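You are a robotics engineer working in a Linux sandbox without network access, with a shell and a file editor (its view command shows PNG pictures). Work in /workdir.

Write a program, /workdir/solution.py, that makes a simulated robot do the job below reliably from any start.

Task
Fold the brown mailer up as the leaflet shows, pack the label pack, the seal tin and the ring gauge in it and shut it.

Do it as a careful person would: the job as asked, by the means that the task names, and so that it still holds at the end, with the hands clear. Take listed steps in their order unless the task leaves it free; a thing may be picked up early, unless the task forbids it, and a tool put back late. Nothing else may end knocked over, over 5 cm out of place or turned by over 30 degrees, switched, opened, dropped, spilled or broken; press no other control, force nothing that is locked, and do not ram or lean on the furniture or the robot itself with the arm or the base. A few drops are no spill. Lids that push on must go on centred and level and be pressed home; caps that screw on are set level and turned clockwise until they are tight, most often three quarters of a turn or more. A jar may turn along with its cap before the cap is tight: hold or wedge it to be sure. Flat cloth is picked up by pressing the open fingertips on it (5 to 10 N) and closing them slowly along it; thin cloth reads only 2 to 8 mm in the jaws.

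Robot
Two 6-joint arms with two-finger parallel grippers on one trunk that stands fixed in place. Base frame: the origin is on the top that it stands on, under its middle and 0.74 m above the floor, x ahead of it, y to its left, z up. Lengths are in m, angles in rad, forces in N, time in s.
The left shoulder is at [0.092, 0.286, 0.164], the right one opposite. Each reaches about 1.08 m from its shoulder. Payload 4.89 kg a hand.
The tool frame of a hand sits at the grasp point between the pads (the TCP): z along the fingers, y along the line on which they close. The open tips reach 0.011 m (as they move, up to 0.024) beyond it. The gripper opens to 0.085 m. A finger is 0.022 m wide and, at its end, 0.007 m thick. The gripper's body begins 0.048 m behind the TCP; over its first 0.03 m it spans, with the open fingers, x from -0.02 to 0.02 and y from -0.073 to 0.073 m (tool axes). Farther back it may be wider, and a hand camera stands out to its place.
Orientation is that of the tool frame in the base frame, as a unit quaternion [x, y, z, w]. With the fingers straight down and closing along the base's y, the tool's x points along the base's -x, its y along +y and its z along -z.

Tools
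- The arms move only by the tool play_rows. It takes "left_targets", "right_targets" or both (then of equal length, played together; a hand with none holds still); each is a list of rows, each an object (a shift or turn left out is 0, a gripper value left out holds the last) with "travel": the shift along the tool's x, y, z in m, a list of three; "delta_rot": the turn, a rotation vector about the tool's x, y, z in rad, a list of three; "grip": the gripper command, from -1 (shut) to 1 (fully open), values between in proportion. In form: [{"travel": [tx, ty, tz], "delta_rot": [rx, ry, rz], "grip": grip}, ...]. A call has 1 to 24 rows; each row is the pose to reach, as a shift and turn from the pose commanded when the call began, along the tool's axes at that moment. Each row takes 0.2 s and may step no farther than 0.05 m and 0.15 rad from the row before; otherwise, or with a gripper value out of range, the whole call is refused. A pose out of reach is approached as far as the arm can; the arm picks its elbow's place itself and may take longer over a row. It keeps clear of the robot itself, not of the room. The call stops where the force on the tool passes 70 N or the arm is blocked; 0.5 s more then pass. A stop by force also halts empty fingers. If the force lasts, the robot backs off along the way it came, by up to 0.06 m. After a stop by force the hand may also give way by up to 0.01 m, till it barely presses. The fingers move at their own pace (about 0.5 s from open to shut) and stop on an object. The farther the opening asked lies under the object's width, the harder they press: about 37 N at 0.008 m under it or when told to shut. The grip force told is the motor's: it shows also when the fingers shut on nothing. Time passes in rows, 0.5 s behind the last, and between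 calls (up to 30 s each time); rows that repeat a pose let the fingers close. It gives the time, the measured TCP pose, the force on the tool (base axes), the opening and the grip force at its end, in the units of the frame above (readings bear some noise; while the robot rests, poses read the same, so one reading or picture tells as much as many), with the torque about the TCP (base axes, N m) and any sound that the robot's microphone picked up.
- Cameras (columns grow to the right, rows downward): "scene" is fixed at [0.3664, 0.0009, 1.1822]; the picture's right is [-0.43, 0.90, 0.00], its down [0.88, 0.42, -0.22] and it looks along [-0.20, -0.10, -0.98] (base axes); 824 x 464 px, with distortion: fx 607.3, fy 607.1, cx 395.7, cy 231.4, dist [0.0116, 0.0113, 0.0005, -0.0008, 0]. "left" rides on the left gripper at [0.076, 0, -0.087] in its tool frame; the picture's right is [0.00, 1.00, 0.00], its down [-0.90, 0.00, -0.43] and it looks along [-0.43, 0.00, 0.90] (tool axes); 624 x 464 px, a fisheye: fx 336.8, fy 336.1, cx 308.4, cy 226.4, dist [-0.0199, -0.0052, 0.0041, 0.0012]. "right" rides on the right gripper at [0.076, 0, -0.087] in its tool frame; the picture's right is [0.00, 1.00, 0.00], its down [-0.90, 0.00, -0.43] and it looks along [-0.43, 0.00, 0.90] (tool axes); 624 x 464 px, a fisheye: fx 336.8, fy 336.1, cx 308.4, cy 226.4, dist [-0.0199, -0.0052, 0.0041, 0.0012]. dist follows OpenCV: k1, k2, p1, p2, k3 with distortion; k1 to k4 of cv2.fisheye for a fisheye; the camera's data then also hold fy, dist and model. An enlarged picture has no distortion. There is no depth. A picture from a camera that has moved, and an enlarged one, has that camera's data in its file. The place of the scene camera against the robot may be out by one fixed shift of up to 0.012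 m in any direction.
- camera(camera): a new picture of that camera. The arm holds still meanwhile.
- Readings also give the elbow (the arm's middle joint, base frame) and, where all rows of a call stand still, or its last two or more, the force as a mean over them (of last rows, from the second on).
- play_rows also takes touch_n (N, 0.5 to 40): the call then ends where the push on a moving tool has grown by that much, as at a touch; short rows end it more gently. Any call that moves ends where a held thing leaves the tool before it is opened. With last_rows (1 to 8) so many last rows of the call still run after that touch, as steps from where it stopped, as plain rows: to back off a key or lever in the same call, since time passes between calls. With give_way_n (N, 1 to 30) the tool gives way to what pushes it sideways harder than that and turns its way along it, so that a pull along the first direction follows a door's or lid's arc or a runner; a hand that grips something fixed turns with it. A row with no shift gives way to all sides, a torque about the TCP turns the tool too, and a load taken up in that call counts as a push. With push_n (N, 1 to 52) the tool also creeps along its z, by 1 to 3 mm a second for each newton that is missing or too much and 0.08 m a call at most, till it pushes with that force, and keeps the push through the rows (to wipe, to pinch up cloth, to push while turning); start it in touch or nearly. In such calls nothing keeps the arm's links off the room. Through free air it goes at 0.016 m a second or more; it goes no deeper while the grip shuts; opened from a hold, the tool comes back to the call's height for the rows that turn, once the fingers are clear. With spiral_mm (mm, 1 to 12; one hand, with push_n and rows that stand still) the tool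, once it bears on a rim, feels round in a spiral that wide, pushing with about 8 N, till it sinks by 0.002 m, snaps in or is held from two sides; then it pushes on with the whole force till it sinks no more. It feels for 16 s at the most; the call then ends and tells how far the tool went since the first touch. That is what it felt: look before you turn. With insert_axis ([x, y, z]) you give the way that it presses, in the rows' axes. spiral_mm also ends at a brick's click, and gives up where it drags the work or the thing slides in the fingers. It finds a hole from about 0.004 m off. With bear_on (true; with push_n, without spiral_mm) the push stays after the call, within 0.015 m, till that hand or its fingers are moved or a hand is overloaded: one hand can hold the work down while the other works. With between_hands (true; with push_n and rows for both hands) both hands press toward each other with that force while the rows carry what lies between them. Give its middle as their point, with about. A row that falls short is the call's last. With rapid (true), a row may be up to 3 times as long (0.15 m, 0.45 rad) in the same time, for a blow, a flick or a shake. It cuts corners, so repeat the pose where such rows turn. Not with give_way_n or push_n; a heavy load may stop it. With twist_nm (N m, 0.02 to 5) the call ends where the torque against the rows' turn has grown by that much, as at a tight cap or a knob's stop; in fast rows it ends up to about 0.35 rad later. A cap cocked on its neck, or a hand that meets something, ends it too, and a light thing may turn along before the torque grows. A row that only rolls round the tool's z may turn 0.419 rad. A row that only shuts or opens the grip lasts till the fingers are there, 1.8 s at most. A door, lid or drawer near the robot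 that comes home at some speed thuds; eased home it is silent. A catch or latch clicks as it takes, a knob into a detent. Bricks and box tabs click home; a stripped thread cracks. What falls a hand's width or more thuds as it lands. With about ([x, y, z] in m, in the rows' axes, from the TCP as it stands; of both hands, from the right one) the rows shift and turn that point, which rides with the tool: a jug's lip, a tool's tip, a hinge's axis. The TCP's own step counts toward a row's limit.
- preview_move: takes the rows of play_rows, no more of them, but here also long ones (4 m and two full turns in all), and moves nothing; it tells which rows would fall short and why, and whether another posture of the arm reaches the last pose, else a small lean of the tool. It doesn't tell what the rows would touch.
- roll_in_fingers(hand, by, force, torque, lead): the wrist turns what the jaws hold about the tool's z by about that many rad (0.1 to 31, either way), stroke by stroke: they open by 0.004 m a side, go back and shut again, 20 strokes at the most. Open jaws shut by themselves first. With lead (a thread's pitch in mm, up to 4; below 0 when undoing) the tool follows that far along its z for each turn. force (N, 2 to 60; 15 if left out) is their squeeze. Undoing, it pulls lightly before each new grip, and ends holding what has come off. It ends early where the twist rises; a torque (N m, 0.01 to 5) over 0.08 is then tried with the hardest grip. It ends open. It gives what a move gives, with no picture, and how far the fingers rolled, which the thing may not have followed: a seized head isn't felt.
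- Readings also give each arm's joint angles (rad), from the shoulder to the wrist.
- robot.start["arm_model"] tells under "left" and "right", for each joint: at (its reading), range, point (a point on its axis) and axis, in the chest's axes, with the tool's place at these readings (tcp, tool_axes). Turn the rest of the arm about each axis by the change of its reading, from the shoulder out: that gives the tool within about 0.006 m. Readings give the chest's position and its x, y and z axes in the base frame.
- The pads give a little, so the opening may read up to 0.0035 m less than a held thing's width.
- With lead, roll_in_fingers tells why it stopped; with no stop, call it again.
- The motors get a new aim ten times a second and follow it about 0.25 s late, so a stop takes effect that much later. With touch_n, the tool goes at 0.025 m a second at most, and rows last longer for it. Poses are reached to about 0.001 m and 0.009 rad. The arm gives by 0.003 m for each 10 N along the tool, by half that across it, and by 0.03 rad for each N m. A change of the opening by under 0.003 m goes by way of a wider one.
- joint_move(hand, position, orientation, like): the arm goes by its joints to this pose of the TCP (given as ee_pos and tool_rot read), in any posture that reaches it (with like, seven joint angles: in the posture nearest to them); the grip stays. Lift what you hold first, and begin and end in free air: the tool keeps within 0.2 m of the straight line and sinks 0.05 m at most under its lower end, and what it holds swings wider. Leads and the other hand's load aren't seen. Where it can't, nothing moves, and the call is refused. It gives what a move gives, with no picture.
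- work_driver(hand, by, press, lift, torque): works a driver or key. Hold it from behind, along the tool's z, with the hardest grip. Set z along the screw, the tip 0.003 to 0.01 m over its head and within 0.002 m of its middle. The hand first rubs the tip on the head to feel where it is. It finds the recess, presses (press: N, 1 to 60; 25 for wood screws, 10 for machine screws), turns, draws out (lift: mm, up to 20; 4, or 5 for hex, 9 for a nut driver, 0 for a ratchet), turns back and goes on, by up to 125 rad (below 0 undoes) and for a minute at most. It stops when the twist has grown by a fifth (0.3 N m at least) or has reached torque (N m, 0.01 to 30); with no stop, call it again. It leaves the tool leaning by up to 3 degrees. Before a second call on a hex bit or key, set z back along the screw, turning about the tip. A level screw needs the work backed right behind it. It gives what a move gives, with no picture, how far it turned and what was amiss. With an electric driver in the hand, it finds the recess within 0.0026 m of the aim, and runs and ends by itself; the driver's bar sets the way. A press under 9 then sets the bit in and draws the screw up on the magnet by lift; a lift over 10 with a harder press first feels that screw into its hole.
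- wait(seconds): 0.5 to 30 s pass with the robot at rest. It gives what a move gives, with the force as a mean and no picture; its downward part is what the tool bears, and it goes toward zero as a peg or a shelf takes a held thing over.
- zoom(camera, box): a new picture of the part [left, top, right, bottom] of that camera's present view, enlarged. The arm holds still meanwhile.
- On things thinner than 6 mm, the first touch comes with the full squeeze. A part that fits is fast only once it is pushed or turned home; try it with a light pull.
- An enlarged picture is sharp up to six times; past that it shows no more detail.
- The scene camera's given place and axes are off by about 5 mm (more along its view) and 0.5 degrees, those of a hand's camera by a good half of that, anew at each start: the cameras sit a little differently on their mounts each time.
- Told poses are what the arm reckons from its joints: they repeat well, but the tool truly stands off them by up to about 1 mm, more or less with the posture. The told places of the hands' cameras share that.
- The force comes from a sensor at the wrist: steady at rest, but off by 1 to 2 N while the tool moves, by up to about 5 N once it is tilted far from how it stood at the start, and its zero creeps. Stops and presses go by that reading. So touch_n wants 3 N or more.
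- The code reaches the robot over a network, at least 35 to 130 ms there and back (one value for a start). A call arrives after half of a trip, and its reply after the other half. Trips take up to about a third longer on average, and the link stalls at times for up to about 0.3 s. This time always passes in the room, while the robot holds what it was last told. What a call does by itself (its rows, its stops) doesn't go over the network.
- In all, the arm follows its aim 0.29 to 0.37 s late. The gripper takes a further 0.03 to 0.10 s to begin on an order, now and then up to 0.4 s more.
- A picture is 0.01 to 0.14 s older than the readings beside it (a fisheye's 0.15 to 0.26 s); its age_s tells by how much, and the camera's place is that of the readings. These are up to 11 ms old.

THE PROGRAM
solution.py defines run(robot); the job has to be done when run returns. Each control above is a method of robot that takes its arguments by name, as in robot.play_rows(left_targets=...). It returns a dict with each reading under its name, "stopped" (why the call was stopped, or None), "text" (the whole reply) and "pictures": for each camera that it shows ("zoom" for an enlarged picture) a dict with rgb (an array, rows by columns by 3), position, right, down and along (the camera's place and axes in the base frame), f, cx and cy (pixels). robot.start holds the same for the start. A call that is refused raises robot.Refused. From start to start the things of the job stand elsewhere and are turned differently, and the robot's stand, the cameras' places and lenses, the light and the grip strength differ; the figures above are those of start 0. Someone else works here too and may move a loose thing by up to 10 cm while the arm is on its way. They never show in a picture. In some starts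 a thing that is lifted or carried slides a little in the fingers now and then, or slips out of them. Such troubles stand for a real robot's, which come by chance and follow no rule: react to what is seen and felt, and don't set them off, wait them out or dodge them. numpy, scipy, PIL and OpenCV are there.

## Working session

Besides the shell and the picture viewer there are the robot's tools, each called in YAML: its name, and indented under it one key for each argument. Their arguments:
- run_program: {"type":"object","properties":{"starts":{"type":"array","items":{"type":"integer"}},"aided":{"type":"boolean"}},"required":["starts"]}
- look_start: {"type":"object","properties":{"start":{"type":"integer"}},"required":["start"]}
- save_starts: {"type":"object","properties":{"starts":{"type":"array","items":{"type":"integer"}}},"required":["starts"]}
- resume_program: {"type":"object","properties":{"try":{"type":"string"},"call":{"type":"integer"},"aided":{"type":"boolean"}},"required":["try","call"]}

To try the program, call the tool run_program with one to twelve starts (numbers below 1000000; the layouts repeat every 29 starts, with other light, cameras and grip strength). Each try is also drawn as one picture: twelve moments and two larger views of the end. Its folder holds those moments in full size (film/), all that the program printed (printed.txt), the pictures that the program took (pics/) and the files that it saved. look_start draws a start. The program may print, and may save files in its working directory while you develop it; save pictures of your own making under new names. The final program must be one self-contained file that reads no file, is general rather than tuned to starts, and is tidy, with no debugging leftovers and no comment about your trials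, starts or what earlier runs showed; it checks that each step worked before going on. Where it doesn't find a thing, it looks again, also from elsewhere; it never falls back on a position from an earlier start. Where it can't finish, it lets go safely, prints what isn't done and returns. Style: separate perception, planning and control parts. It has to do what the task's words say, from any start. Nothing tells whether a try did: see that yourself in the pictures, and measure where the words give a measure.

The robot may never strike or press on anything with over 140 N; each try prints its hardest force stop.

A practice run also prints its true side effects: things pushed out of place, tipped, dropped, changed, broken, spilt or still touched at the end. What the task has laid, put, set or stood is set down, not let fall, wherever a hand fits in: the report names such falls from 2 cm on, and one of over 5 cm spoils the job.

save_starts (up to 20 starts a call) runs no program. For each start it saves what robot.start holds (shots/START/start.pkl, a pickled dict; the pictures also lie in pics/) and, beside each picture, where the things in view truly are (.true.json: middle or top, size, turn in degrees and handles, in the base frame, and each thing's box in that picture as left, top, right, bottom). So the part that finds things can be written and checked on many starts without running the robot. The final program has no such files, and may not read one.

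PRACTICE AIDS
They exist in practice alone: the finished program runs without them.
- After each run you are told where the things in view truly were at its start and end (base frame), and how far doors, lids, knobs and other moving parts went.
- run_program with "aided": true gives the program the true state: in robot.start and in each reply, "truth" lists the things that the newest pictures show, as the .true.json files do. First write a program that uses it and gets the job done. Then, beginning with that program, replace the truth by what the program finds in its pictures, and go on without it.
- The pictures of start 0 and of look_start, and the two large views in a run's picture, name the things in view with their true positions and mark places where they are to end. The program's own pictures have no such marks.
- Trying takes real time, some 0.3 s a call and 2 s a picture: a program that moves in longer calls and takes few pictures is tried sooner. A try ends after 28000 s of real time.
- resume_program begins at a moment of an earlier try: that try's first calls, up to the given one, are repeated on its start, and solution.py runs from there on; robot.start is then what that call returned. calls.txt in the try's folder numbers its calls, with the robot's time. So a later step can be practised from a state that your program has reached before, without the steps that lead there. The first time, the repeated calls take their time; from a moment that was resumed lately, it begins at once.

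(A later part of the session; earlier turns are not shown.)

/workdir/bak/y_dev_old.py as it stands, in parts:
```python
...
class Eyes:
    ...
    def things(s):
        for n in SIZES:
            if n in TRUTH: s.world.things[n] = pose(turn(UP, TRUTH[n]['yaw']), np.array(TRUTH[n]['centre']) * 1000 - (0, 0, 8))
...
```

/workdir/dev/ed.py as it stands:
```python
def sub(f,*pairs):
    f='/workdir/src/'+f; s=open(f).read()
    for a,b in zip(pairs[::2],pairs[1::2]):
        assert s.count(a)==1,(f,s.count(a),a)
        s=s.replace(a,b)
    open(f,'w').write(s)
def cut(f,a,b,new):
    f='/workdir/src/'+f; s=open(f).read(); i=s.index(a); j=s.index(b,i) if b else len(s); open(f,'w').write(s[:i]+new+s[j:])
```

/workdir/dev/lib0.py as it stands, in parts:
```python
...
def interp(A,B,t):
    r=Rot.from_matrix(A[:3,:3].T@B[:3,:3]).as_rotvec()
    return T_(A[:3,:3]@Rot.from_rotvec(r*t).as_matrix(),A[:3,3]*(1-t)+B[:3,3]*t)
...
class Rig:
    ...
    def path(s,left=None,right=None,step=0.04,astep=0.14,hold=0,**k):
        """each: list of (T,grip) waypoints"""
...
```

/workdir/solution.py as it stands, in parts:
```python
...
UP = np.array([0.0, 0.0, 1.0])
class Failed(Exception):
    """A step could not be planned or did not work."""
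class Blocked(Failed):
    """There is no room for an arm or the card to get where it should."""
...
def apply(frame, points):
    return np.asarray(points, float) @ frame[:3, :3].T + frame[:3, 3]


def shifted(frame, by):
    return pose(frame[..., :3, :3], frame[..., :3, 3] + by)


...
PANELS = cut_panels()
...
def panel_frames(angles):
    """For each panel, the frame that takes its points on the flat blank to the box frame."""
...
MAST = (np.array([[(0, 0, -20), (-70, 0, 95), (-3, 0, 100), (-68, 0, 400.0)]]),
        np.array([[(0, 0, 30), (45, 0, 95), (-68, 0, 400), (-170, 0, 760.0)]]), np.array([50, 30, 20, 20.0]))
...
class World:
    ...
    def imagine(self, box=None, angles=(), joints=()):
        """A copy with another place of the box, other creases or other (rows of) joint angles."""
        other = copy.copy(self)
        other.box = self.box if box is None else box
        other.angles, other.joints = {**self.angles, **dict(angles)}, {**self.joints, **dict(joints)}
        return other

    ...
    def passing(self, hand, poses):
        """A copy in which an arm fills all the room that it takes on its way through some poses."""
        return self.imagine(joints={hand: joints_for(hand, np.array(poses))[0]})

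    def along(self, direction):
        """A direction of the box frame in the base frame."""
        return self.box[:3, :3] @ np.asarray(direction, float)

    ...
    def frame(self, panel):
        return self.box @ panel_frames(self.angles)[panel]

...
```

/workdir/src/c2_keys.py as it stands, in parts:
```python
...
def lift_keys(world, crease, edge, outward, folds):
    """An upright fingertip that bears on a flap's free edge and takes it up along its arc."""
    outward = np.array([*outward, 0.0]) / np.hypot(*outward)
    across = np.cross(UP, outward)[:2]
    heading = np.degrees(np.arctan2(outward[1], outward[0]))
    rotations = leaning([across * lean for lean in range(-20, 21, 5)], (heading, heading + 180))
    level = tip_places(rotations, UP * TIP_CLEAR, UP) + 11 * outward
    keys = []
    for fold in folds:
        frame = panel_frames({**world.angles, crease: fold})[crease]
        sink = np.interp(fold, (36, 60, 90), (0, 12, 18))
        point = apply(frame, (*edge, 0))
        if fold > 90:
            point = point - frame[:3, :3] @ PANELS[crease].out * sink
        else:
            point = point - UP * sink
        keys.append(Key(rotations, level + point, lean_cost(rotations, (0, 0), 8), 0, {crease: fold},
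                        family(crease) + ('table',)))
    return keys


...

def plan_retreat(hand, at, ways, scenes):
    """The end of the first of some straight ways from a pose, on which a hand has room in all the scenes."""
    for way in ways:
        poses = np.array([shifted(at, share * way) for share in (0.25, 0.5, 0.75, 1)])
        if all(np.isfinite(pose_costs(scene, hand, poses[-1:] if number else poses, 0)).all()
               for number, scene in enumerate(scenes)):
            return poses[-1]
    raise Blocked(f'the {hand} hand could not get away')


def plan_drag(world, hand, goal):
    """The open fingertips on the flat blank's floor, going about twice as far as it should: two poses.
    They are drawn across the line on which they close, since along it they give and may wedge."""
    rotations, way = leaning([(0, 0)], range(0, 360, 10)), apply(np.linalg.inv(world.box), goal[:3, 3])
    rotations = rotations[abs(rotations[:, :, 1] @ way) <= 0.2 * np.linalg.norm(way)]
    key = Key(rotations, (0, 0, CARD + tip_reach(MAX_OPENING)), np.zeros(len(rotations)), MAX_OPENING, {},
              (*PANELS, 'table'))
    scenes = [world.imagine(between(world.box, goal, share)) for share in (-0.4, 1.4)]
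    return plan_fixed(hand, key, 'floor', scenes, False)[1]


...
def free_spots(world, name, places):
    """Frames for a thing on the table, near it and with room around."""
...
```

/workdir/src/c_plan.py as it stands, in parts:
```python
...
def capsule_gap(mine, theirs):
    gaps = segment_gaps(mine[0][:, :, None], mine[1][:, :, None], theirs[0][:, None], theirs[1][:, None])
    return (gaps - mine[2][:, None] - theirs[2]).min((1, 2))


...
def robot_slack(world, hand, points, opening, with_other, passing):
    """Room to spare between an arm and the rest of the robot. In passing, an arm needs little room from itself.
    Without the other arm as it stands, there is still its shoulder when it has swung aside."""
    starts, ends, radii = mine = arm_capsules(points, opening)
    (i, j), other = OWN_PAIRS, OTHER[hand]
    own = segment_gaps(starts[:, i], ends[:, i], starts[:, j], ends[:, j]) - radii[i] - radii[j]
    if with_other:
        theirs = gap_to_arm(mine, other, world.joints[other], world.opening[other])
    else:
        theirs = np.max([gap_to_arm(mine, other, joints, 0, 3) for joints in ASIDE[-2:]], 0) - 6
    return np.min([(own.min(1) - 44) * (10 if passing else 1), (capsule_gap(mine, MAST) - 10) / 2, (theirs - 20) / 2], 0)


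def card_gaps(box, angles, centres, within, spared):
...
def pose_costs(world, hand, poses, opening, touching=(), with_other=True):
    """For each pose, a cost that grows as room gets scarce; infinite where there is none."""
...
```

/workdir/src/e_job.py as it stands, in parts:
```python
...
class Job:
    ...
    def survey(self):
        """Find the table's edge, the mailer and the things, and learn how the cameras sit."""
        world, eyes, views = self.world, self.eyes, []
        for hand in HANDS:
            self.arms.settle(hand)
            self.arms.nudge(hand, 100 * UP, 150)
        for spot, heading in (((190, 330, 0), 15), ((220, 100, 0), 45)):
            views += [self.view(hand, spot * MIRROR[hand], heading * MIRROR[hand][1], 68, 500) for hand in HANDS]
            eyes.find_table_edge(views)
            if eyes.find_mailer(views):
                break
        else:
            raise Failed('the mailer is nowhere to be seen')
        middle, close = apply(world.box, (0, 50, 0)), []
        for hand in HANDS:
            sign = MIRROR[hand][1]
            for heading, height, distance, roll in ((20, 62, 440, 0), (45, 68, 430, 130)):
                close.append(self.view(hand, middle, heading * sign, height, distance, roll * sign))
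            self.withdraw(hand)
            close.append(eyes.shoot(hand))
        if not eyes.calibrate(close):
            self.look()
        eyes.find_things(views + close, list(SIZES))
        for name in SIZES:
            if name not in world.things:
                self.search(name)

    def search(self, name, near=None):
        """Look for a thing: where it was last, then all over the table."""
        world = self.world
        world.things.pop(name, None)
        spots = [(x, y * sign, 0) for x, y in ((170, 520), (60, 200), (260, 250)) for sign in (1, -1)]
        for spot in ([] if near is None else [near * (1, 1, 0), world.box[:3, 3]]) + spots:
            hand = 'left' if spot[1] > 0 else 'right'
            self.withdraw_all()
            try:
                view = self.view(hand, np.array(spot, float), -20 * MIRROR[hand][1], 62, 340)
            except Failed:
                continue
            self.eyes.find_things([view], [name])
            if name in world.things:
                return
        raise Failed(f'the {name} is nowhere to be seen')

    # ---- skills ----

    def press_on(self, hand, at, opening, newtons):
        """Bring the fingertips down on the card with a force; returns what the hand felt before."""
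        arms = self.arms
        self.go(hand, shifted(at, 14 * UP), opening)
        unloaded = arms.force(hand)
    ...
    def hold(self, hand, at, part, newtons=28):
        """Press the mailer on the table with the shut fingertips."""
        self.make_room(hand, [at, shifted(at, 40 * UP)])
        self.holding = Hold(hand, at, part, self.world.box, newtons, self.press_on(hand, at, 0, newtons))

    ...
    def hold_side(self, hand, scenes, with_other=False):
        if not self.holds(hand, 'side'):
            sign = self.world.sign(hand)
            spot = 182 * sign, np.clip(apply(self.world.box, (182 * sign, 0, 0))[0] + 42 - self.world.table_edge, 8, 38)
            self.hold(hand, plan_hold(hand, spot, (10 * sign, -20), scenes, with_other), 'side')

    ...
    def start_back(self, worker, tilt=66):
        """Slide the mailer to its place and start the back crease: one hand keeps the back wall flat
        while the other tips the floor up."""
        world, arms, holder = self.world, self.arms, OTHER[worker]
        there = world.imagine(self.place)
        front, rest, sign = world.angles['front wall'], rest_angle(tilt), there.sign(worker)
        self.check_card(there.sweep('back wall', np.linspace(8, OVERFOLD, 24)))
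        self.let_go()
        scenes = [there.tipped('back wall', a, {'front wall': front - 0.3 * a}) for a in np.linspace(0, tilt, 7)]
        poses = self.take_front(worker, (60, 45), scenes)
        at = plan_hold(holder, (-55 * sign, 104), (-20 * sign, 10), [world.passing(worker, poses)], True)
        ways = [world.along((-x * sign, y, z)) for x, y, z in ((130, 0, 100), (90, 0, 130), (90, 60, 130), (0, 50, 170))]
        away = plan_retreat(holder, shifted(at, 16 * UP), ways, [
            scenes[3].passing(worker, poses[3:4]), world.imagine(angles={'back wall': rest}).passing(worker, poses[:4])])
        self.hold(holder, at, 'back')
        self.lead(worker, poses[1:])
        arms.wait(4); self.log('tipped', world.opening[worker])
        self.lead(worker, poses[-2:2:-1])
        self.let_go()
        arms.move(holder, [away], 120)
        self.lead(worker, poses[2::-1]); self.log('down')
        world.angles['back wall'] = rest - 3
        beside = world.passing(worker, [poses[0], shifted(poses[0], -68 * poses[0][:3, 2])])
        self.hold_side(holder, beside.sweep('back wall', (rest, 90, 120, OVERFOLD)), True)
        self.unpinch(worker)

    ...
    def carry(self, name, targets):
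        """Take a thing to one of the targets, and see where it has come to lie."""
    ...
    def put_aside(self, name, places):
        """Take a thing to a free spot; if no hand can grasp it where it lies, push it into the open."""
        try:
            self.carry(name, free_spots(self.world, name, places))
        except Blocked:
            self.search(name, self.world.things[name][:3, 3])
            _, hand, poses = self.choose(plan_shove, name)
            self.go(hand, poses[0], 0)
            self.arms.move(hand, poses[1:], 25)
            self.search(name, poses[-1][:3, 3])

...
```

```bash
cd /workdir; python3 - <<'E'
import sys; sys.path.insert(0,'dev')
from ed import *
sub('c_plan.py',"""    return np.min([(own.min(1) - 44) * (10 if passing else 1), (capsule_gap(mine, MAST) - 10) / 2, (theirs - 20) / 2], 0)
""","""    return np.min([(own.min(1) - 44) * (10 if passing else 1), (capsule_gap(mine, MAST) - 10) / 2,
                   (theirs - 20) / 2], 0)
""")
sub('c2_keys.py',"""        frame = panel_frames({**world.angles, crease: fold})[crease]
        sink = np.interp(fold, (36, 60, 90), (0, 12, 18))
        point = apply(frame, (*edge, 0))
        if fold > 90:
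            point = point - frame[:3, :3] @ PANELS[crease].out * sink
        else:
            point = point - UP * sink
""","""        frame = panel_frames({**world.angles, crease: fold})[crease]
        point = apply(frame, (*edge, 0)) - UP * np.interp(fold, (36, 60), (0, 12))
""")
cut('c2_keys.py',"def plan_retreat(","def plan_drag(",'''def plan_retreat(hand, at, ways, now, later):
    """Where the first of some straight ways from a pose ends that is free now, and whose end stays free later."""
    for way in ways:
        poses = np.array([shifted(at, share * way) for share in (0.25, 0.5, 0.75, 1)])
        if np.isfinite(pose_costs(now, hand, poses, 0).sum() + pose_costs(later, hand, poses[-1], 0)[0]):
            return poses[-1]
    raise Blocked(f'the {hand} hand could not get away')


''')
cut('e_job.py',"        ways = [world.along((-x * sign","        self.hold(holder, at, 'back')","""        ways = np.array([(-130, 0, 100), (-90, 0, 130), (-90, 60, 130), (0, 50, 170)]) * (sign, 1, 1)
        away = plan_retreat(holder, shifted(at, 16 * UP), map(world.along, ways), scenes[3].passing(worker, poses[3:4]),
                            world.imagine(angles={'back wall': rest}).passing(worker, poses[:4]))
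""")
sub('e_job.py',"""        raise Failed(f'the {name} is nowhere to be seen')
""","""        raise Failed(f'the {name} is nowhere to be seen')

    def where(self, name):
        \"\"\"A thing's place; it is looked for if it has been lost from sight.\"\"\"
        if name not in self.world.things:
            self.search(name)
        return self.world.things[name][:3, 3]
""","""        if name not in world.things:
            self.search(name)
        _, hand, pick""","""        self.where(name)
        _, hand, pick""","""        try:
            self.carry(name, free_spots(self.world, name, places))
        except Blocked:
            self.search(name, self.world.things[name][:3, 3])
""","""        lay = self.where(name)
        try:
            self.carry(name, free_spots(self.world, name, places))
        except Blocked:
            self.search(name, lay)
""","""            spot = 182 * sign, np.clip(apply(self.world.box, (182 * sign, 0, 0))[0] + 42 - self.world.table_edge, 8, 38)
""","""            to_edge = self.world.table_edge - apply(self.world.box, (182 * sign, 0, 0))[0]
            spot = 182 * sign, np.clip(42 - to_edge, 8, 38)
""")
E
dev/B; J=2 dev/FA 0 24 15 7; dev/Z; grep -n -i -E "\b(run [0-9]|start [0-9]|layout|truth|debug|TODO|sim)\b" solution.py; grep -n "print(" solution.py; grep -n "open(" solution.py
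```

```text
0: BRIEF last 19 shutting the lid|MB 166 cpu 39.6 sim 768|
24: BRIEF last 20 shutting the lid|MB 179 cpu 35.5 sim 815|
15: BRIEF 13:ptlpx2 last 19 shutting the lid|MB 168 cpu 37.9 sim 775|
7: BRIEF last 18 shutting the lid|MB 166 cpu 35.1 sim 732|
2384 lines
2175:            print(trouble)
2208:                print(f'{what}: {trouble}')
2377:            print(f'Giving up: {trouble}. Not done: ' + '; '.join(what for what, _ in steps))
2383:    print('The mailer is folded, packed and shut.')
```

```bash
cd /workdir; cp solution.py bak/solution_055.py; cp -r src bak/src_055
```

```text
(no output)
```

run_program:
  starts: [1000,1001,1002,1003,1004,1005,1006,1007,1008,1009,1010,1011]

```text
start 1000: the program ran to its end; ended at 728 s after 368 calls; force stops 0; side effects: none; picture: runs/055_start1000/film.png
truly, at the start (base frame, m): brown mailer middle [0.146, 0.078, 0.002], turned -95.0 degrees; label pack middle [0.26, 0.385, 0.008], turned -99.0 degrees; brown mailer inside top [0.15, 0.077, 0.003], turned -95.0 degrees; seal tin middle [0.25, -0.303, 0.008], turned 126.0 degrees; ring gauge middle [0.281, -0.157, 0.008], turned -21.0 degrees; leaflet middle [0.544, -0.027, 0.133], turned -92.0 degrees; stapler arm middle [0.579, -0.431, 0.041], turned to -0.0 degrees (shut 0.0, open 9.0); stapler middle [0.58, -0.43, 0.016], turned -110.0 degrees; bundle of envelopes middle [0.58, 0.53, 0.007], turned -82.0 degrees; brown mailer right lid wing middle [0.313, -0.046, 0.002], turned to 0.0 degrees (shut 90.0, open 0.0); brown mailer tuck flap middle [0.408, 0.053, 0.002], turned to -0.0 degrees (shut 90.0, open 0.0); brown mailer left lid wing middle [0.334, 0.167, 0.002], turned to 0.0 degrees (shut 90.0, open 0.0)
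truly, at the end (base frame, m): brown mailer middle [0.198, -0.187, 0.002], turned -21.0 degrees; label pack middle [0.26, 0.385, 0.008], turned -99.0 degrees; brown mailer inside top [0.199, -0.183, 0.003], turned -21.0 degrees; seal tin middle [0.329, -0.44, 0.008], turned 96.0 degrees; ring gauge middle [0.369, -0.54, 0.008], turned -109.0 degrees; brown mailer tuck flap middle [0.243, -0.07, 0.196], turned to -9.9 degrees (shut 90.0, open 0.0); brown mailer lid middle [0.231, -0.101, 0.118], turned to -5.9 degrees (shut 90.0, open 0.0); brown mailer right lid wing middle [0.331, -0.14, 0.118], turned to 0.2 degrees (shut 90.0, open 0.0); brown mailer right front ear middle [0.278, -0.301, 0.025], turned to -1.6 degrees (shut 90.0, open 0.0); brown mailer left lid wing middle [0.131, -0.064, 0.118], turned to 1.3 degrees (shut 90.0, open 0.0); brown mailer right wall top middle [0.351, -0.245, 0.002], turned to -0.4 degrees (shut 90.0, open 0.0); brown mailer right outer wall middle [0.317, -0.232, 0.002], turned to 0.0 degrees (shut 90.0, open 0.0); brown mailer back wall middle [0.221, -0.126, 0.034], turned to 75.9 degrees (shut 90.0, open 0.0); brown mailer front wall middle [0.17, -0.26, 0.027], turned to 49.0 degrees (shut 90.0, open 0.0); brown mailer right inner wall middle [0.385, -0.258, 0.002], turned to 0.3 degrees (shut 90.0, open 0.0); brown mailer right back ear middle [0.329, -0.167, 0.033], turned to -1.3 degrees (shut 90.0, open 0.0)
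truly, parts that move: stapler arm turns from 0 (shut) to 9 (open) degrees: -0 at the start, -0 to -0 on the way, -0 at the end; brown mailer right lid wing turns from 90 (shut) to 0 (open) degrees: 0 at the start, 0 to 0.2 on the way, 0.2 at the end; brown mailer tuck flap turns from 90 (shut) to 0 (open) degrees: -0 at the start, -9.9 to -0 on the way, -9.9 at the end; brown mailer left lid wing turns from 90 (shut) to 0 (open) degrees: 0 at the start, 0 to 2.6 on the way, 1.3 at the end; brown mailer left inner wall turns from 90 (shut) to 0 (open) degrees: 0 at the start, 0 to 0.5 on the way, 0.5 at the end; brown mailer left back ear turns from 90 (shut) to 0 (open) degrees: 0 at the start, -3.4 to 0.9 on the way, -1.1 at the end; brown mailer left wall top turns from 90 (shut) to 0 (open) degrees: 0 at the start, -0.5 to 0 on the way, -0.5 at the end; brown mailer left outer wall turns from 90 (shut) to 0 (open) degrees: -0 at the start, -0 to 2.2 on the way, 0 at the end
folding the front wall: the card has no room
folding the front wall: the card has no room
a thing slipped out of the right hand
folding the front wall: the card has no room
sliding the mailer: the right hand has no room at the floor
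folding the back wall: the card has no room
folding the back wall: the card has no room
sliding the mailer: the right hand has no room at the front wall
sliding the mailer: the right hand has no room at the front wall
folding the back wall: the right hand has no room at pose 1 of 15
sliding the mailer: the right hand has no room at the front wall
sliding the mailer: the left arm fell short of its way
sliding the mailer: the right hand has no room at the front wall
sliding the mailer: the left arm fell short of its way
sliding the mailer: the right hand has no room at the front wall
sliding the mailer: the left hand has no room at the front wall
sliding the mailer: the right hand has no room at the front wall
sliding the mailer: the left hand has no room at the front wall
sliding the mailer: the right hand has no room at the front wall
sliding the mailer: the left hand has no room at the front wall
sliding the mailer: the right hand has no room at the front wall
sliding the mailer: the left hand has no room at the front wall
Giving up: sliding the mailer did not work. Not done: fold the mailer up; pack the label pack; pack the seal tin; pack the ring gauge; shut the mailer

start 1001: the program ran to its end; ended at 1030 s after 434 calls; force stops 0; side effects: none; picture: runs/055_start1001/film.png
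truly, at the start (base frame, m): brown mailer middle [0.229, 0.024, 0.002], turned 101.0 degrees; label pack middle [0.126, -0.266, 0.008], turned -155.0 degrees; brown mailer inside top [0.225, 0.023, 0.003], turned 101.0 degrees; seal tin middle [0.172, 0.361, 0.008], turned -163.0 degrees; ring gauge middle [0.019, 0.226, 0.008], turned -32.0 degrees; brown mailer left front ear middle [0.339, -0.071, 0.002], turned to -0.0 degrees (shut 90.0, open 0.0); brown mailer front wall middle [0.317, 0.042, 0.002], turned to 0.0 degrees (shut 90.0, open 0.0); brown mailer left outer wall middle [0.254, -0.101, 0.002], turned to -0.0 degrees (shut 90.0, open 0.0); brown mailer left wall top middle [0.261, -0.137, 0.002], turned to 0.0 degrees (shut 90.0, open 0.0); brown mailer left inner wall middle [0.269, -0.172, 0.002], turned to 0.0 degrees (shut 90.0, open 0.0); brown mailer right front ear middle [0.293, 0.154, 0.002], turned to -0.0 degrees (shut 90.0, open 0.0)
truly, at the end (base frame, m): brown mailer right wall top middle [0.337, 0.09, 0.069], turned to 80.7 degrees (shut 90.0, open 0.0); brown mailer right outer wall middle [0.337, 0.094, 0.035], turned to 89.7 degrees (shut 90.0, open 0.0); brown mailer right inner wall middle [0.337, 0.087, 0.037], turned to 98.6 degrees (shut 90.0, open 0.0); brown mailer lid middle [0.335, 0.0, 0.066], turned to 91.2 degrees (shut 90.0, open 0.0); brown mailer front wall middle [0.392, -0.001, 0.035], turned to 88.8 degrees (shut 90.0, open 0.0); brown mailer tuck flap middle [0.389, -0.001, 0.034], turned to 88.4 degrees (shut 90.0, open 0.0); brown mailer left wall top middle [0.334, -0.09, 0.069], turned to 80.4 degrees (shut 90.0, open 0.0); brown mailer left lid wing middle [0.332, -0.081, 0.041], turned to 91.8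 degrees (shut 90.0, open 0.0); brown mailer left outer wall middle [0.334, -0.093, 0.035], turned to 89.7 degrees (shut 90.0, open 0.0); brown mailer left inner wall middle [0.334, -0.086, 0.037], turned to 98.9 degrees (shut 90.0, open 0.0); brown mailer back wall middle [0.279, 0.001, 0.035], turned to 91.1 degrees (shut 90.0, open 0.0)
truly, parts that move: brown mailer left front ear turns from 90 (shut) to 0 (open) degrees: -0 at the start, -14 to 157.7 on the way, 89.5 at the end; brown mailer front wall turns from 90 (shut) to 0 (open) degrees: 0 at the start, 0 to 143.1 on the way, 88.8 at the end; brown mailer left outer wall turns from 90 (shut) to 0 (open) degrees: -0 at the start, -0 to 90.4 on the way, 89.7 at the end; brown mailer left wall top turns from 90 (shut) to 0 (open) degrees: 0 at the start, -0.8 to 92.6 on the way, 80.4 at the end; brown mailer left inner wall turns from 90 (shut) to 0 (open) degrees: 0 at the start, 0 to 110.4 on the way, 98.9 at the end; brown mailer right front ear turns from 90 (shut) to 0 (open) degrees: -0 at the start, -14 to 156 on the way, 89.5 at the end; brown mailer right inner wall turns from 90 (shut) to 0 (open) degrees: 0 at the start, 0 to 110.3 on the way, 98.6 at the end; brown mailer right wall top turns from 90 (shut) to 0 (open) degrees: 0 at the start, -1.1 to 92.5 on the way, 80.7 at the end
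The mailer is folded, packed and shut.

start 1002: the program ran to its end; ended at 1022 s after 438 calls; force stops 0; side effects: none; picture: runs/055_start1002/film.png
truly, at the start (base frame, m): brown mailer middle [0.331, -0.148, 0.002], turned 81.0 degrees; label pack middle [0.18, -0.611, 0.008], turned -157.0 degrees; brown mailer inside top [0.327, -0.147, 0.003], turned 81.0 degrees; seal tin middle [0.328, 0.189, 0.008], turned 92.0 degrees; ring gauge middle [0.15, 0.08, 0.008], turned 18.0 degrees; brown mailer right front ear middle [0.436, -0.047, 0.002], turned to -0.0 degrees (shut 90.0, open 0.0); brown mailer right inner wall middle [0.361, 0.05, 0.002], turned to 0.0 degrees (shut 90.0, open 0.0); brown mailer right wall top middle [0.356, 0.014, 0.002], turned to 0.0 degrees (shut 90.0, open 0.0); brown mailer front wall middle [0.42, -0.161, 0.002], turned to 0.0 degrees (shut 90.0, open 0.0); brown mailer right outer wall middle [0.35, -0.022, 0.002], turned to -0.0 degrees (shut 90.0, open 0.0); brown mailer left inner wall middle [0.301, -0.345, 0.002], turned to 0.0 degrees (shut 90.0, open 0.0); brown mailer left front ear middle [0.402, -0.275, 0.002], turned to -0.0 degrees (shut 90.0, open 0.0); brown mailer left wall top middle [0.307, -0.31, 0.002], turned to 0.0 degrees (shut 90.0, open 0.0)
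truly, at the end (base frame, m): brown mailer middle [0.379, 0.0, 0.002], turned 89.0 degrees; brown mailer right wall top middle [0.38, 0.09, 0.069], turned to 80.9 degrees (shut 90.0, open 0.0); brown mailer right outer wall middle [0.38, 0.094, 0.035], turned to 89.7 degrees (shut 90.0, open 0.0); brown mailer right inner wall middle [0.38, 0.086, 0.037], turned to 98.4 degrees (shut 90.0, open 0.0); brown mailer left wall top middle [0.378, -0.09, 0.069], turned to 79.8 degrees (shut 90.0, open 0.0); brown mailer lid middle [0.379, 0.0, 0.066], turned to 91.2 degrees (shut 90.0, open 0.0); brown mailer front wall middle [0.436, -0.001, 0.035], turned to 88.8 degrees (shut 90.0, open 0.0); brown mailer tuck flap middle [0.433, -0.001, 0.034], turned to 88.4 degrees (shut 90.0, open 0.0); brown mailer left lid wing middle [0.377, -0.081, 0.042], turned to 93.1 degrees (shut 90.0, open 0.0); brown mailer left outer wall middle [0.378, -0.093, 0.035], turned to 89.7 degrees (shut 90.0, open 0.0); brown mailer left inner wall middle [0.378, -0.086, 0.037], turned to 99.5 degrees (shut 90.0, open 0.0); brown mailer back wall middle [0.323, 0.001, 0.035], turned to 91.1 degrees (shut 90.0, open 0.0)
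truly, parts that move: brown mailer right front ear turns from 90 (shut) to 0 (open) degrees: -0 at the start, -13.7 to 158.5 on the way, 89.9 at the end; brown mailer right inner wall turns from 90 (shut) to 0 (open) degrees: 0 at the start, 0 to 110.5 on the way, 98.4 at the end; brown mailer right wall top turns from 90 (shut) to 0 (open) degrees: 0 at the start, -0.9 to 91.5 on the way, 80.9 at the end; brown mailer front wall turns from 90 (shut) to 0 (open) degrees: 0 at the start, 0 to 143 on the way, 88.8 at the end; brown mailer right outer wall turns from 90 (shut) to 0 (open) degrees: -0 at the start, -0 to 90.4 on the way, 89.7 at the end; brown mailer left inner wall turns from 90 (shut) to 0 (open) degrees: 0 at the start, 0 to 109.9 on the way, 99.5 at the end; brown mailer left front ear turns from 90 (shut) to 0 (open) degrees: -0 at the start, -13.7 to 156.1 on the way, 89.5 at the end; brown mailer left wall top turns from 90 (shut) to 0 (open) degrees: 0 at the start, -0.8 to 93.5 on the way, 79.8 at the end
The mailer is folded, packed and shut.

start 1003: the program ran to its end; ended at 996 s after 416 calls; force stops 0; side effects: none; picture: runs/055_start1003/film.png
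truly, at the start (base frame, m): brown mailer middle [0.215, 0.023, 0.002], turned 119.0 degrees; label pack middle [0.163, -0.274, 0.008], turned -156.0 degrees; brown mailer inside top [0.212, 0.021, 0.003], turned 119.0 degrees; seal tin middle [0.267, 0.246, 0.008], turned -88.0 degrees; ring gauge middle [0.08, 0.296, 0.008], turned -3.0 degrees; brown mailer left front ear middle [0.348, -0.035, 0.002], turned to -0.0 degrees (shut 90.0, open 0.0); brown mailer left inner wall middle [0.312, -0.152, 0.002], turned to 0.0 degrees (shut 90.0, open 0.0); brown mailer left wall top middle [0.294, -0.121, 0.002], turned to 0.0 degrees (shut 90.0, open 0.0); brown mailer left outer wall middle [0.276, -0.088, 0.002], turned to -0.0 degrees (shut 90.0, open 0.0); brown mailer front wall middle [0.294, 0.066, 0.002], turned to 0.0 degrees (shut 90.0, open 0.0)
truly, at the end (base frame, m): brown mailer middle [0.349, 0.0, 0.002], turned 89.0 degrees; brown mailer right wall top middle [0.351, 0.09, 0.069], turned to 82.2 degrees (shut 90.0, open 0.0); brown mailer right outer wall middle [0.351, 0.094, 0.035], turned to 89.6 degrees (shut 90.0, open 0.0); brown mailer right inner wall middle [0.351, 0.086, 0.036], turned to 97.1 degrees (shut 90.0, open 0.0); brown mailer lid middle [0.349, 0.0, 0.066], turned to 91.2 degrees (shut 90.0, open 0.0); brown mailer left wall top middle [0.348, -0.09, 0.069], turned to 81.0 degrees (shut 90.0, open 0.0); brown mailer front wall middle [0.407, -0.001, 0.035], turned to 88.8 degrees (shut 90.0, open 0.0); brown mailer tuck flap middle [0.403, -0.001, 0.034], turned to 88.4 degrees (shut 90.0, open 0.0); brown mailer left lid wing middle [0.347, -0.081, 0.041], turned to 91.8 degrees (shut 90.0, open 0.0); brown mailer left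 outer wall middle [0.348, -0.093, 0.035], turned to 89.7 degrees (shut 90.0, open 0.0); brown mailer left inner wall middle [0.348, -0.086, 0.037], turned to 98.3 degrees (shut 90.0, open 0.0); brown mailer back wall middle [0.294, 0.001, 0.035], turned to 91.1 degrees (shut 90.0, open 0.0)
truly, parts that move: brown mailer left front ear turns from 90 (shut) to 0 (open) degrees: -0 at the start, -13.3 to 155.2 on the way, 89.5 at the end; brown mailer left inner wall turns from 90 (shut) to 0 (open) degrees: 0 at the start, 0 to 109.9 on the way, 98.3 at the end; brown mailer left wall top turns from 90 (shut) to 0 (open) degrees: 0 at the start, -0.9 to 93.6 on the way, 81 at the end; brown mailer left outer wall turns from 90 (shut) to 0 (open) degrees: -0 at the start, -0 to 90.4 on the way, 89.7 at the end; brown mailer front wall turns from 90 (shut) to 0 (open) degrees: 0 at the start, 0 to 142.8 on the way, 88.8 at the end; brown mailer right front ear turns from 90 (shut) to 0 (open) degrees: -0 at the start, -13.3 to 156.7 on the way, 89.5 at the end; brown mailer right outer wall turns from 90 (shut) to 0 (open) degrees: -0 at the start, -0 to 90.4 on the way, 89.6 at the end; brown mailer back wall turns from 90 (shut) to 0 (open) degrees: -0 at the start, -0 to 142.9 on the way, 91.1 at the end
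The mailer is folded, packed and shut.

start 1004: the program ran to its end; ended at 987 s after 405 calls; force stops 0; side effects: none; picture: runs/055_start1004/film.png
truly, at the start (base frame, m): brown mailer middle [0.241, 0.039, 0.002], turned 115.0 degrees; label pack middle [0.219, -0.343, 0.008], turned -34.0 degrees; brown mailer inside top [0.237, 0.037, 0.003], turned 115.0 degrees; seal tin middle [0.226, 0.381, 0.008], turned -141.0 degrees; ring gauge middle [0.349, 0.27, 0.008], turned -28.0 degrees; brown mailer left front ear middle [0.37, -0.028, 0.002], turned to -0.0 degrees (shut 90.0, open 0.0); brown mailer left inner wall middle [0.325, -0.143, 0.002], turned to 0.0 degrees (shut 90.0, open 0.0); brown mailer left wall top middle [0.31, -0.11, 0.002], turned to 0.0 degrees (shut 90.0, open 0.0); brown mailer front wall middle [0.322, 0.077, 0.002], turned to 0.0 degrees (shut 90.0, open 0.0); brown mailer left outer wall middle [0.294, -0.076, 0.002], turned to -0.0 degrees (shut 90.0, open 0.0); brown mailer left back ear middle [0.209, -0.103, 0.002], turned to 0.0 degrees (shut 90.0, open 0.0); brown mailer right front ear middle [0.273, 0.181, 0.002], turned to -0.0 degrees (shut 90.0, open 0.0)
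truly, at the end (base frame, m): brown mailer middle [0.35, -0.041, 0.002], turned 90.0 degrees; brown mailer right wall top middle [0.35, 0.049, 0.069], turned to 80.7 degrees (shut 90.0, open 0.0); brown mailer right lid wing middle [0.349, 0.04, 0.042], turned to 91.7 degrees (shut 90.0, open 0.0); brown mailer right outer wall middle [0.35, 0.053, 0.035], turned to 89.7 degrees (shut 90.0, open 0.0); brown mailer right inner wall middle [0.35, 0.045, 0.037], turned to 98.6 degrees (shut 90.0, open 0.0); brown mailer lid middle [0.349, -0.041, 0.066], turned to 91.0 degrees (shut 90.0, open 0.0); brown mailer left wall top middle [0.35, -0.131, 0.069], turned to 81.0 degrees (shut 90.0, open 0.0); brown mailer front wall middle [0.407, -0.041, 0.035], turned to 88.9 degrees (shut 90.0, open 0.0); brown mailer tuck flap middle [0.404, -0.041, 0.034], turned to 88.6 degrees (shut 90.0, open 0.0); brown mailer left lid wing middle [0.348, -0.122, 0.042], turned to 92.2 degrees (shut 90.0, open 0.0); brown mailer left outer wall middle [0.35, -0.134, 0.035], turned to 89.7 degrees (shut 90.0, open 0.0); brown mailer left inner wall middle [0.35, -0.127, 0.037], turned to 98.3 degrees (shut 90.0, open 0.0); brown mailer back wall middle [0.294, -0.041, 0.035], turned to 91.1 degrees (shut 90.0, open 0.0)
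truly, parts that move: brown mailer left front ear turns from 90 (shut) to 0 (open) degrees: -0 at the start, -14.3 to 155.8 on the way, 89.5 at the end; brown mailer left inner wall turns from 90 (shut) to 0 (open) degrees: 0 at the start, 0 to 110.1 on the way, 98.3 at the end; brown mailer left wall top turns from 90 (shut) to 0 (open) degrees: 0 at the start, -0.9 to 92.1 on the way, 81 at the end; brown mailer front wall turns from 90 (shut) to 0 (open) degrees: 0 at the start, 0 to 143.3 on the way, 88.9 at the end; brown mailer left outer wall turns from 90 (shut) to 0 (open) degrees: -0 at the start, -0.3 to 90.4 on the way, 89.7 at the end; brown mailer left back ear turns from 90 (shut) to 0 (open) degrees: 0 at the start, -6.7 to 158.6 on the way, 89.5 at the end; brown mailer right front ear turns from 90 (shut) to 0 (open) degrees: -0 at the start, -14.3 to 154.5 on the way, 89.5 at the end; brown mailer right inner wall turns from 90 (shut) to 0 (open) degrees: 0 at the start, 0 to 110.8 on the way, 98.6 at the end
The mailer is folded, packed and shut.

start 1005: the program ran to its end; ended at 973 s after 394 calls; force stops 0; side effects: none; picture: runs/055_start1005/film.png
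truly, at the start (base frame, m): brown mailer middle [0.16, 0.014, 0.002], turned 96.0 degrees; label pack middle [0.323, -0.375, 0.008], turned -49.0 degrees; brown mailer inside top [0.156, 0.014, 0.003], turned 96.0 degrees; seal tin middle [0.034, 0.225, 0.008], turned 175.0 degrees; ring gauge middle [0.29, 0.333, 0.008], turned 121.0 degrees; brown mailer right front ear middle [0.235, 0.138, 0.002], turned to -0.0 degrees (shut 90.0, open 0.0); brown mailer left front ear middle [0.26, -0.09, 0.002], turned to -0.0 degrees (shut 90.0, open 0.0)
truly, at the end (base frame, m): brown mailer middle [0.351, 0.0, 0.002], turned 90.0 degrees; brown mailer right wall top middle [0.351, 0.09, 0.069], turned to 80.4 degrees (shut 90.0, open 0.0); brown mailer right outer wall middle [0.351, 0.094, 0.035], turned to 89.7 degrees (shut 90.0, open 0.0); brown mailer right inner wall middle [0.351, 0.086, 0.037], turned to 98.9 degrees (shut 90.0, open 0.0); brown mailer lid middle [0.35, 0.0, 0.066], turned to 91.3 degrees (shut 90.0, open 0.0); brown mailer left wall top middle [0.35, -0.09, 0.069], turned to 80.3 degrees (shut 90.0, open 0.0); brown mailer front wall middle [0.408, 0.0, 0.035], turned to 88.9 degrees (shut 90.0, open 0.0); brown mailer tuck flap middle [0.405, 0.0, 0.034], turned to 88.4 degrees (shut 90.0, open 0.0); brown mailer left lid wing middle [0.349, -0.081, 0.041], turned to 91.5 degrees (shut 90.0, open 0.0); brown mailer left outer wall middle [0.35, -0.093, 0.035], turned to 89.7 degrees (shut 90.0, open 0.0); brown mailer left inner wall middle [0.35, -0.086, 0.037], turned to 99.0 degrees (shut 90.0, open 0.0); brown mailer back wall middle [0.295, 0.0, 0.035], turned to 91.1 degrees (shut 90.0, open 0.0)
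truly, parts that move: brown mailer right front ear turns from 90 (shut) to 0 (open) degrees: -0 at the start, -12 to 156.9 on the way, 89.6 at the end; brown mailer left front ear turns from 90 (shut) to 0 (open) degrees: -0 at the start, -12 to 156.6 on the way, 89.5 at the end; brown mailer right inner wall turns from 90 (shut) to 0 (open) degrees: 0 at the start, 0 to 110.6 on the way, 98.9 at the end; brown mailer left inner wall turns from 90 (shut) to 0 (open) degrees: 0 at the start, 0 to 110.7 on the way, 99 at the end; brown mailer front wall turns from 90 (shut) to 0 (open) degrees: 0 at the start, 0 to 142.2 on the way, 88.9 at the end; brown mailer right outer wall turns from 90 (shut) to 0 (open) degrees: -0 at the start, -0.1 to 90.4 on the way, 89.7 at the end; brown mailer right wall top turns from 90 (shut) to 0 (open) degrees: 0 at the start, -1.1 to 92 on the way, 80.4 at the end; brown mailer left outer wall turns from 90 (shut) to 0 (open) degrees: -0 at the start, -0 to 90.4 on the way, 89.7 at the end
The mailer is folded, packed and shut.

start 1006: the program ran to its end; ended at 1225 s after 520 calls; force stops 0; side effects: none; picture: runs/055_start1006/film.png
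truly, at the start (base frame, m): brown mailer middle [0.07, -0.179, 0.002], turned 112.0 degrees; label pack middle [0.152, -0.615, 0.008], turned -109.0 degrees; brown mailer inside top [0.067, -0.181, 0.003], turned 112.0 degrees; seal tin middle [0.058, 0.228, 0.008], turned 30.0 degrees; ring gauge middle [0.063, 0.136, 0.008], turned 57.0 degrees; brown mailer front wall middle [0.154, -0.146, 0.002], turned to -0.0 degrees (shut 90.0, open 0.0); brown mailer left inner wall middle [0.144, -0.365, 0.002], turned to 0.0 degrees (shut 90.0, open 0.0); brown mailer right front ear middle [0.11, -0.04, 0.002], turned to -0.0 degrees (shut 90.0, open 0.0); brown mailer left front ear middle [0.195, -0.253, 0.002], turned to -0.0 degrees (shut 90.0, open 0.0)
truly, at the end (base frame, m): brown mailer right wall top middle [0.237, 0.089, 0.069], turned to 81.4 degrees (shut 90.0, open 0.0); brown mailer right outer wall middle [0.237, 0.092, 0.035], turned to 89.7 degrees (shut 90.0, open 0.0); brown mailer right lid wing middle [0.236, 0.08, 0.041], turned to 91.7 degrees (shut 90.0, open 0.0); brown mailer right inner wall middle [0.237, 0.085, 0.037], turned to 97.9 degrees (shut 90.0, open 0.0); brown mailer left wall top middle [0.235, -0.091, 0.069], turned to 81.3 degrees (shut 90.0, open 0.0); brown mailer lid middle [0.236, -0.001, 0.066], turned to 91.2 degrees (shut 90.0, open 0.0); brown mailer front wall middle [0.294, -0.002, 0.035], turned to 88.2 degrees (shut 90.0, open 0.0); brown mailer tuck flap middle [0.29, -0.002, 0.034], turned to 88.4 degrees (shut 90.0, open 0.0); brown mailer left lid wing middle [0.234, -0.082, 0.041], turned to 92.4 degrees (shut 90.0, open 0.0); brown mailer left outer wall middle [0.235, -0.095, 0.035], turned to 89.6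 degrees (shut 90.0, open 0.0); brown mailer left inner wall middle [0.236, -0.088, 0.037], turned to 98.0 degrees (shut 90.0, open 0.0); brown mailer back wall middle [0.181, -0.001, 0.035], turned to 91.1 degrees (shut 90.0, open 0.0)
truly, parts that move: brown mailer front wall turns from 90 (shut) to 0 (open) degrees: -0 at the start, -0 to 142.6 on the way, 88.2 at the end; brown mailer left inner wall turns from 90 (shut) to 0 (open) degrees: 0 at the start, 0 to 107.6 on the way, 98 at the end; brown mailer right front ear turns from 90 (shut) to 0 (open) degrees: -0 at the start, -13 to 158 on the way, 89.8 at the end; brown mailer left front ear turns from 90 (shut) to 0 (open) degrees: -0 at the start, -13 to 157.4 on the way, 89.5 at the end; brown mailer left wall top turns from 90 (shut) to 0 (open) degrees: 0 at the start, -1 to 93.2 on the way, 81.3 at the end; brown mailer left outer wall turns from 90 (shut) to 0 (open) degrees: -0 at the start, -1 to 90.4 on the way, 89.6 at the end; brown mailer right outer wall turns from 90 (shut) to 0 (open) degrees: -0 at the start, -0.1 to 90.4 on the way, 89.7 at the end; brown mailer right wall top turns from 90 (shut) to 0 (open) degrees: 0 at the start, -1 to 92.7 on the way, 81.4 at the end
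folding the back wall: the card has no room
folding the back wall: the card has no room
folding the right back ear: the left hand has no room at pose 6 of 20
folding the right back ear: the left hand has no room at pose 6 of 20
folding the left back ear: the right hand has no room at pose 7 of 20
folding the left back ear: the right hand has no room at pose 7 of 20
The mailer is folded, packed and shut.

start 1007: the program ran to its end; ended at 1029 s after 420 calls; force stops 0; side effects: none; picture: runs/055_start1007/film.png
truly, at the start (base frame, m): brown mailer middle [0.278, -0.013, 0.002], turned 67.0 degrees; label pack middle [0.258, -0.383, 0.008], turned 117.0 degrees; brown mailer inside top [0.275, -0.011, 0.003], turned 67.0 degrees; seal tin middle [0.241, 0.363, 0.008], turned -114.0 degrees; ring gauge middle [0.155, 0.237, 0.008], turned -119.0 degrees; brown mailer front wall middle [0.361, -0.049, 0.002], turned to 0.0 degrees (shut 90.0, open 0.0); brown mailer left front ear middle [0.314, -0.154, 0.002], turned to -0.0 degrees (shut 90.0, open 0.0); brown mailer right inner wall middle [0.358, 0.171, 0.002], turned to 0.0 degrees (shut 90.0, open 0.0); brown mailer right front ear middle [0.406, 0.057, 0.002], turned to -0.0 degrees (shut 90.0, open 0.0); brown mailer right wall top middle [0.344, 0.137, 0.002], turned to 0.0 degrees (shut 90.0, open 0.0); brown mailer right outer wall middle [0.329, 0.104, 0.002], turned to -0.0 degrees (shut 90.0, open 0.0); brown mailer left outer wall middle [0.228, -0.129, 0.002], turned to -0.0 degrees (shut 90.0, open 0.0)
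truly, at the end (base frame, m): brown mailer middle [0.354, 0.001, 0.002], turned 90.0 degrees; brown mailer right wall top middle [0.353, 0.092, 0.069], turned to 80.7 degrees (shut 90.0, open 0.0); brown mailer right front ear middle [0.385, 0.092, 0.034], turned to 89.6 degrees (shut 90.0, open 0.0); brown mailer right outer wall middle [0.353, 0.095, 0.035], turned to 89.7 degrees (shut 90.0, open 0.0); brown mailer right inner wall middle [0.353, 0.088, 0.037], turned to 98.6 degrees (shut 90.0, open 0.0); brown mailer lid middle [0.353, 0.001, 0.066], turned to 91.2 degrees (shut 90.0, open 0.0); brown mailer left wall top middle [0.354, -0.089, 0.069], turned to 80.9 degrees (shut 90.0, open 0.0); brown mailer front wall middle [0.411, 0.002, 0.035], turned to 89.0 degrees (shut 90.0, open 0.0); brown mailer tuck flap middle [0.407, 0.002, 0.034], turned to 88.4 degrees (shut 90.0, open 0.0); brown mailer left lid wing middle [0.352, -0.08, 0.041], turned to 90.3 degrees (shut 90.0, open 0.0); brown mailer left outer wall middle [0.354, -0.092, 0.035], turned to 89.7 degrees (shut 90.0, open 0.0); brown mailer left inner wall middle [0.354, -0.085, 0.037], turned to 98.4 degrees (shut 90.0, open 0.0); brown mailer back wall middle [0.298, 0.001, 0.035], turned to 91.1 degrees (shut 90.0, open 0.0)
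truly, parts that move: brown mailer front wall turns from 90 (shut) to 0 (open) degrees: 0 at the start, 0 to 142 on the way, 89 at the end; brown mailer left front ear turns from 90 (shut) to 0 (open) degrees: -0 at the start, -11.6 to 157 on the way, 89.5 at the end; brown mailer right inner wall turns from 90 (shut) to 0 (open) degrees: 0 at the start, 0 to 103.2 on the way, 98.6 at the end; brown mailer right front ear turns from 90 (shut) to 0 (open) degrees: -0 at the start, -11.6 to 155.9 on the way, 89.6 at the end; brown mailer right wall top turns from 90 (shut) to 0 (open) degrees: 0 at the start, -1.1 to 92.7 on the way, 80.7 at the end; brown mailer right outer wall turns from 90 (shut) to 0 (open) degrees: -0 at the start, -0.1 to 90.4 on the way, 89.7 at the end; brown mailer left outer wall turns from 90 (shut) to 0 (open) degrees: -0 at the start, -0 to 90.4 on the way, 89.7 at the end; brown mailer right back ear turns from 90 (shut) to 0 (open) degrees: 0 at the start, -13.8 to 157.8 on the way, 89.6 at the end
The mailer is folded, packed and shut.

start 1008: the program ran to its end; ended at 1064 s after 438 calls; force stops 0; side effects: none; picture: runs/055_start1008/film.png
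truly, at the start (base frame, m): brown mailer middle [0.194, -0.115, 0.002], turned 106.0 degrees; label pack middle [0.197, -0.435, 0.008], turned -141.0 degrees; brown mailer inside top [0.19, -0.116, 0.003], turned 106.0 degrees; seal tin middle [0.206, 0.215, 0.008], turned 26.0 degrees; ring gauge middle [0.026, 0.229, 0.008], turned -94.0 degrees; brown mailer right front ear middle [0.248, 0.02, 0.002], turned to -0.0 degrees (shut 90.0, open 0.0); brown mailer front wall middle [0.28, -0.09, 0.002], turned to 0.0 degrees (shut 90.0, open 0.0)
truly, at the end (base frame, m): brown mailer middle [0.33, 0.0, 0.002], turned 88.0 degrees; brown mailer right wall top middle [0.332, 0.09, 0.069], turned to 80.8 degrees (shut 90.0, open 0.0); brown mailer right front ear middle [0.364, 0.089, 0.034], turned to 89.7 degrees (shut 90.0, open 0.0); brown mailer right outer wall middle [0.332, 0.094, 0.035], turned to 89.7 degrees (shut 90.0, open 0.0); brown mailer right inner wall middle [0.332, 0.087, 0.037], turned to 98.5 degrees (shut 90.0, open 0.0); brown mailer lid middle [0.329, 0.0, 0.066], turned to 91.2 degrees (shut 90.0, open 0.0); brown mailer front wall middle [0.387, -0.001, 0.035], turned to 89.0 degrees (shut 90.0, open 0.0); brown mailer tuck flap middle [0.384, -0.001, 0.034], turned to 88.4 degrees (shut 90.0, open 0.0); brown mailer left wall top middle [0.327, -0.09, 0.069], turned to 80.1 degrees (shut 90.0, open 0.0); brown mailer left lid wing middle [0.326, -0.081, 0.041], turned to 91.8 degrees (shut 90.0, open 0.0); brown mailer left outer wall middle [0.327, -0.093, 0.035], turned to 89.7 degrees (shut 90.0, open 0.0); brown mailer left inner wall middle [0.327, -0.086, 0.037], turned to 99.2 degrees (shut 90.0, open 0.0)
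truly, parts that move: brown mailer right front ear turns from 90 (shut) to 0 (open) degrees: -0 at the start, -13.9 to 155.4 on the way, 89.7 at the end; brown mailer front wall turns from 90 (shut) to 0 (open) degrees: 0 at the start, 0 to 143.1 on the way, 89 at the end; brown mailer left inner wall turns from 90 (shut) to 0 (open) degrees: 0 at the start, 0 to 110 on the way, 99.2 at the end; brown mailer left wall top turns from 90 (shut) to 0 (open) degrees: 0 at the start, -0.8 to 91.5 on the way, 80.1 at the end; brown mailer left front ear turns from 90 (shut) to 0 (open) degrees: -0 at the start, -13.9 to 155.1 on the way, 89.5 at the end; brown mailer left outer wall turns from 90 (shut) to 0 (open) degrees: -0 at the start, -0 to 90.4 on the way, 89.7 at the end; brown mailer left back ear turns from 90 (shut) to 0 (open) degrees: 0 at the start, -10 to 155.5 on the way, 89.5 at the end; brown mailer right outer wall turns from 90 (shut) to 0 (open) degrees: -0 at the start, -0.2 to 90.4 on the way, 89.7 at the end
The mailer is folded, packed and shut.

start 1009: the program ran to its end; ended at 981 s after 417 calls; force stops 0; side effects: none; picture: runs/055_start1009/film.png
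truly, at the start (base frame, m): brown mailer middle [0.194, 0.063, 0.002], turned 119.0 degrees; label pack middle [0.364, -0.266, 0.008], turned 42.0 degrees; brown mailer inside top [0.19, 0.062, 0.003], turned 119.0 degrees; seal tin middle [0.37, 0.332, 0.008], turned 4.0 degrees; ring gauge middle [0.228, 0.267, 0.008], turned -38.0 degrees; brown mailer left front ear middle [0.327, 0.005, 0.002], turned to -0.0 degrees (shut 90.0, open 0.0); brown mailer left inner wall middle [0.29, -0.112, 0.002], turned to 0.0 degrees (shut 90.0, open 0.0); brown mailer left wall top middle [0.272, -0.08, 0.002], turned to 0.0 degrees (shut 90.0, open 0.0); brown mailer left outer wall middle [0.255, -0.048, 0.002], turned to -0.0 degrees (shut 90.0, open 0.0); brown mailer front wall middle [0.272, 0.107, 0.002], turned to 0.0 degrees (shut 90.0, open 0.0); brown mailer left back ear middle [0.171, -0.08, 0.002], turned to 0.0 degrees (shut 90.0, open 0.0); brown mailer right front ear middle [0.216, 0.207, 0.002], turned to -0.0 degrees (shut 90.0, open 0.0)
truly, at the end (base frame, m): brown mailer right wall top middle [0.382, 0.132, 0.069], turned to 81.0 degrees (shut 90.0, open 0.0); brown mailer right outer wall middle [0.382, 0.135, 0.035], turned to 89.7 degrees (shut 90.0, open 0.0); brown mailer right inner wall middle [0.381, 0.128, 0.037], turned to 98.3 degrees (shut 90.0, open 0.0); brown mailer lid middle [0.38, 0.042, 0.067], turned to 90.8 degrees (shut 90.0, open 0.0); brown mailer left wall top middle [0.379, -0.048, 0.069], turned to 80.6 degrees (shut 90.0, open 0.0); brown mailer front wall middle [0.438, 0.041, 0.035], turned to 88.8 degrees (shut 90.0, open 0.0); brown mailer tuck flap middle [0.434, 0.041, 0.035], turned to 88.8 degrees (shut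 90.0, open 0.0); brown mailer left lid wing middle [0.378, -0.039, 0.042], turned to 91.5 degrees (shut 90.0, open 0.0); brown mailer left outer wall middle [0.379, -0.052, 0.035], turned to 89.7 degrees (shut 90.0, open 0.0); brown mailer left inner wall middle [0.379, -0.045, 0.037], turned to 98.7 degrees (shut 90.0, open 0.0); brown mailer back wall middle [0.325, 0.043, 0.035], turned to 91.1 degrees (shut 90.0, open 0.0)
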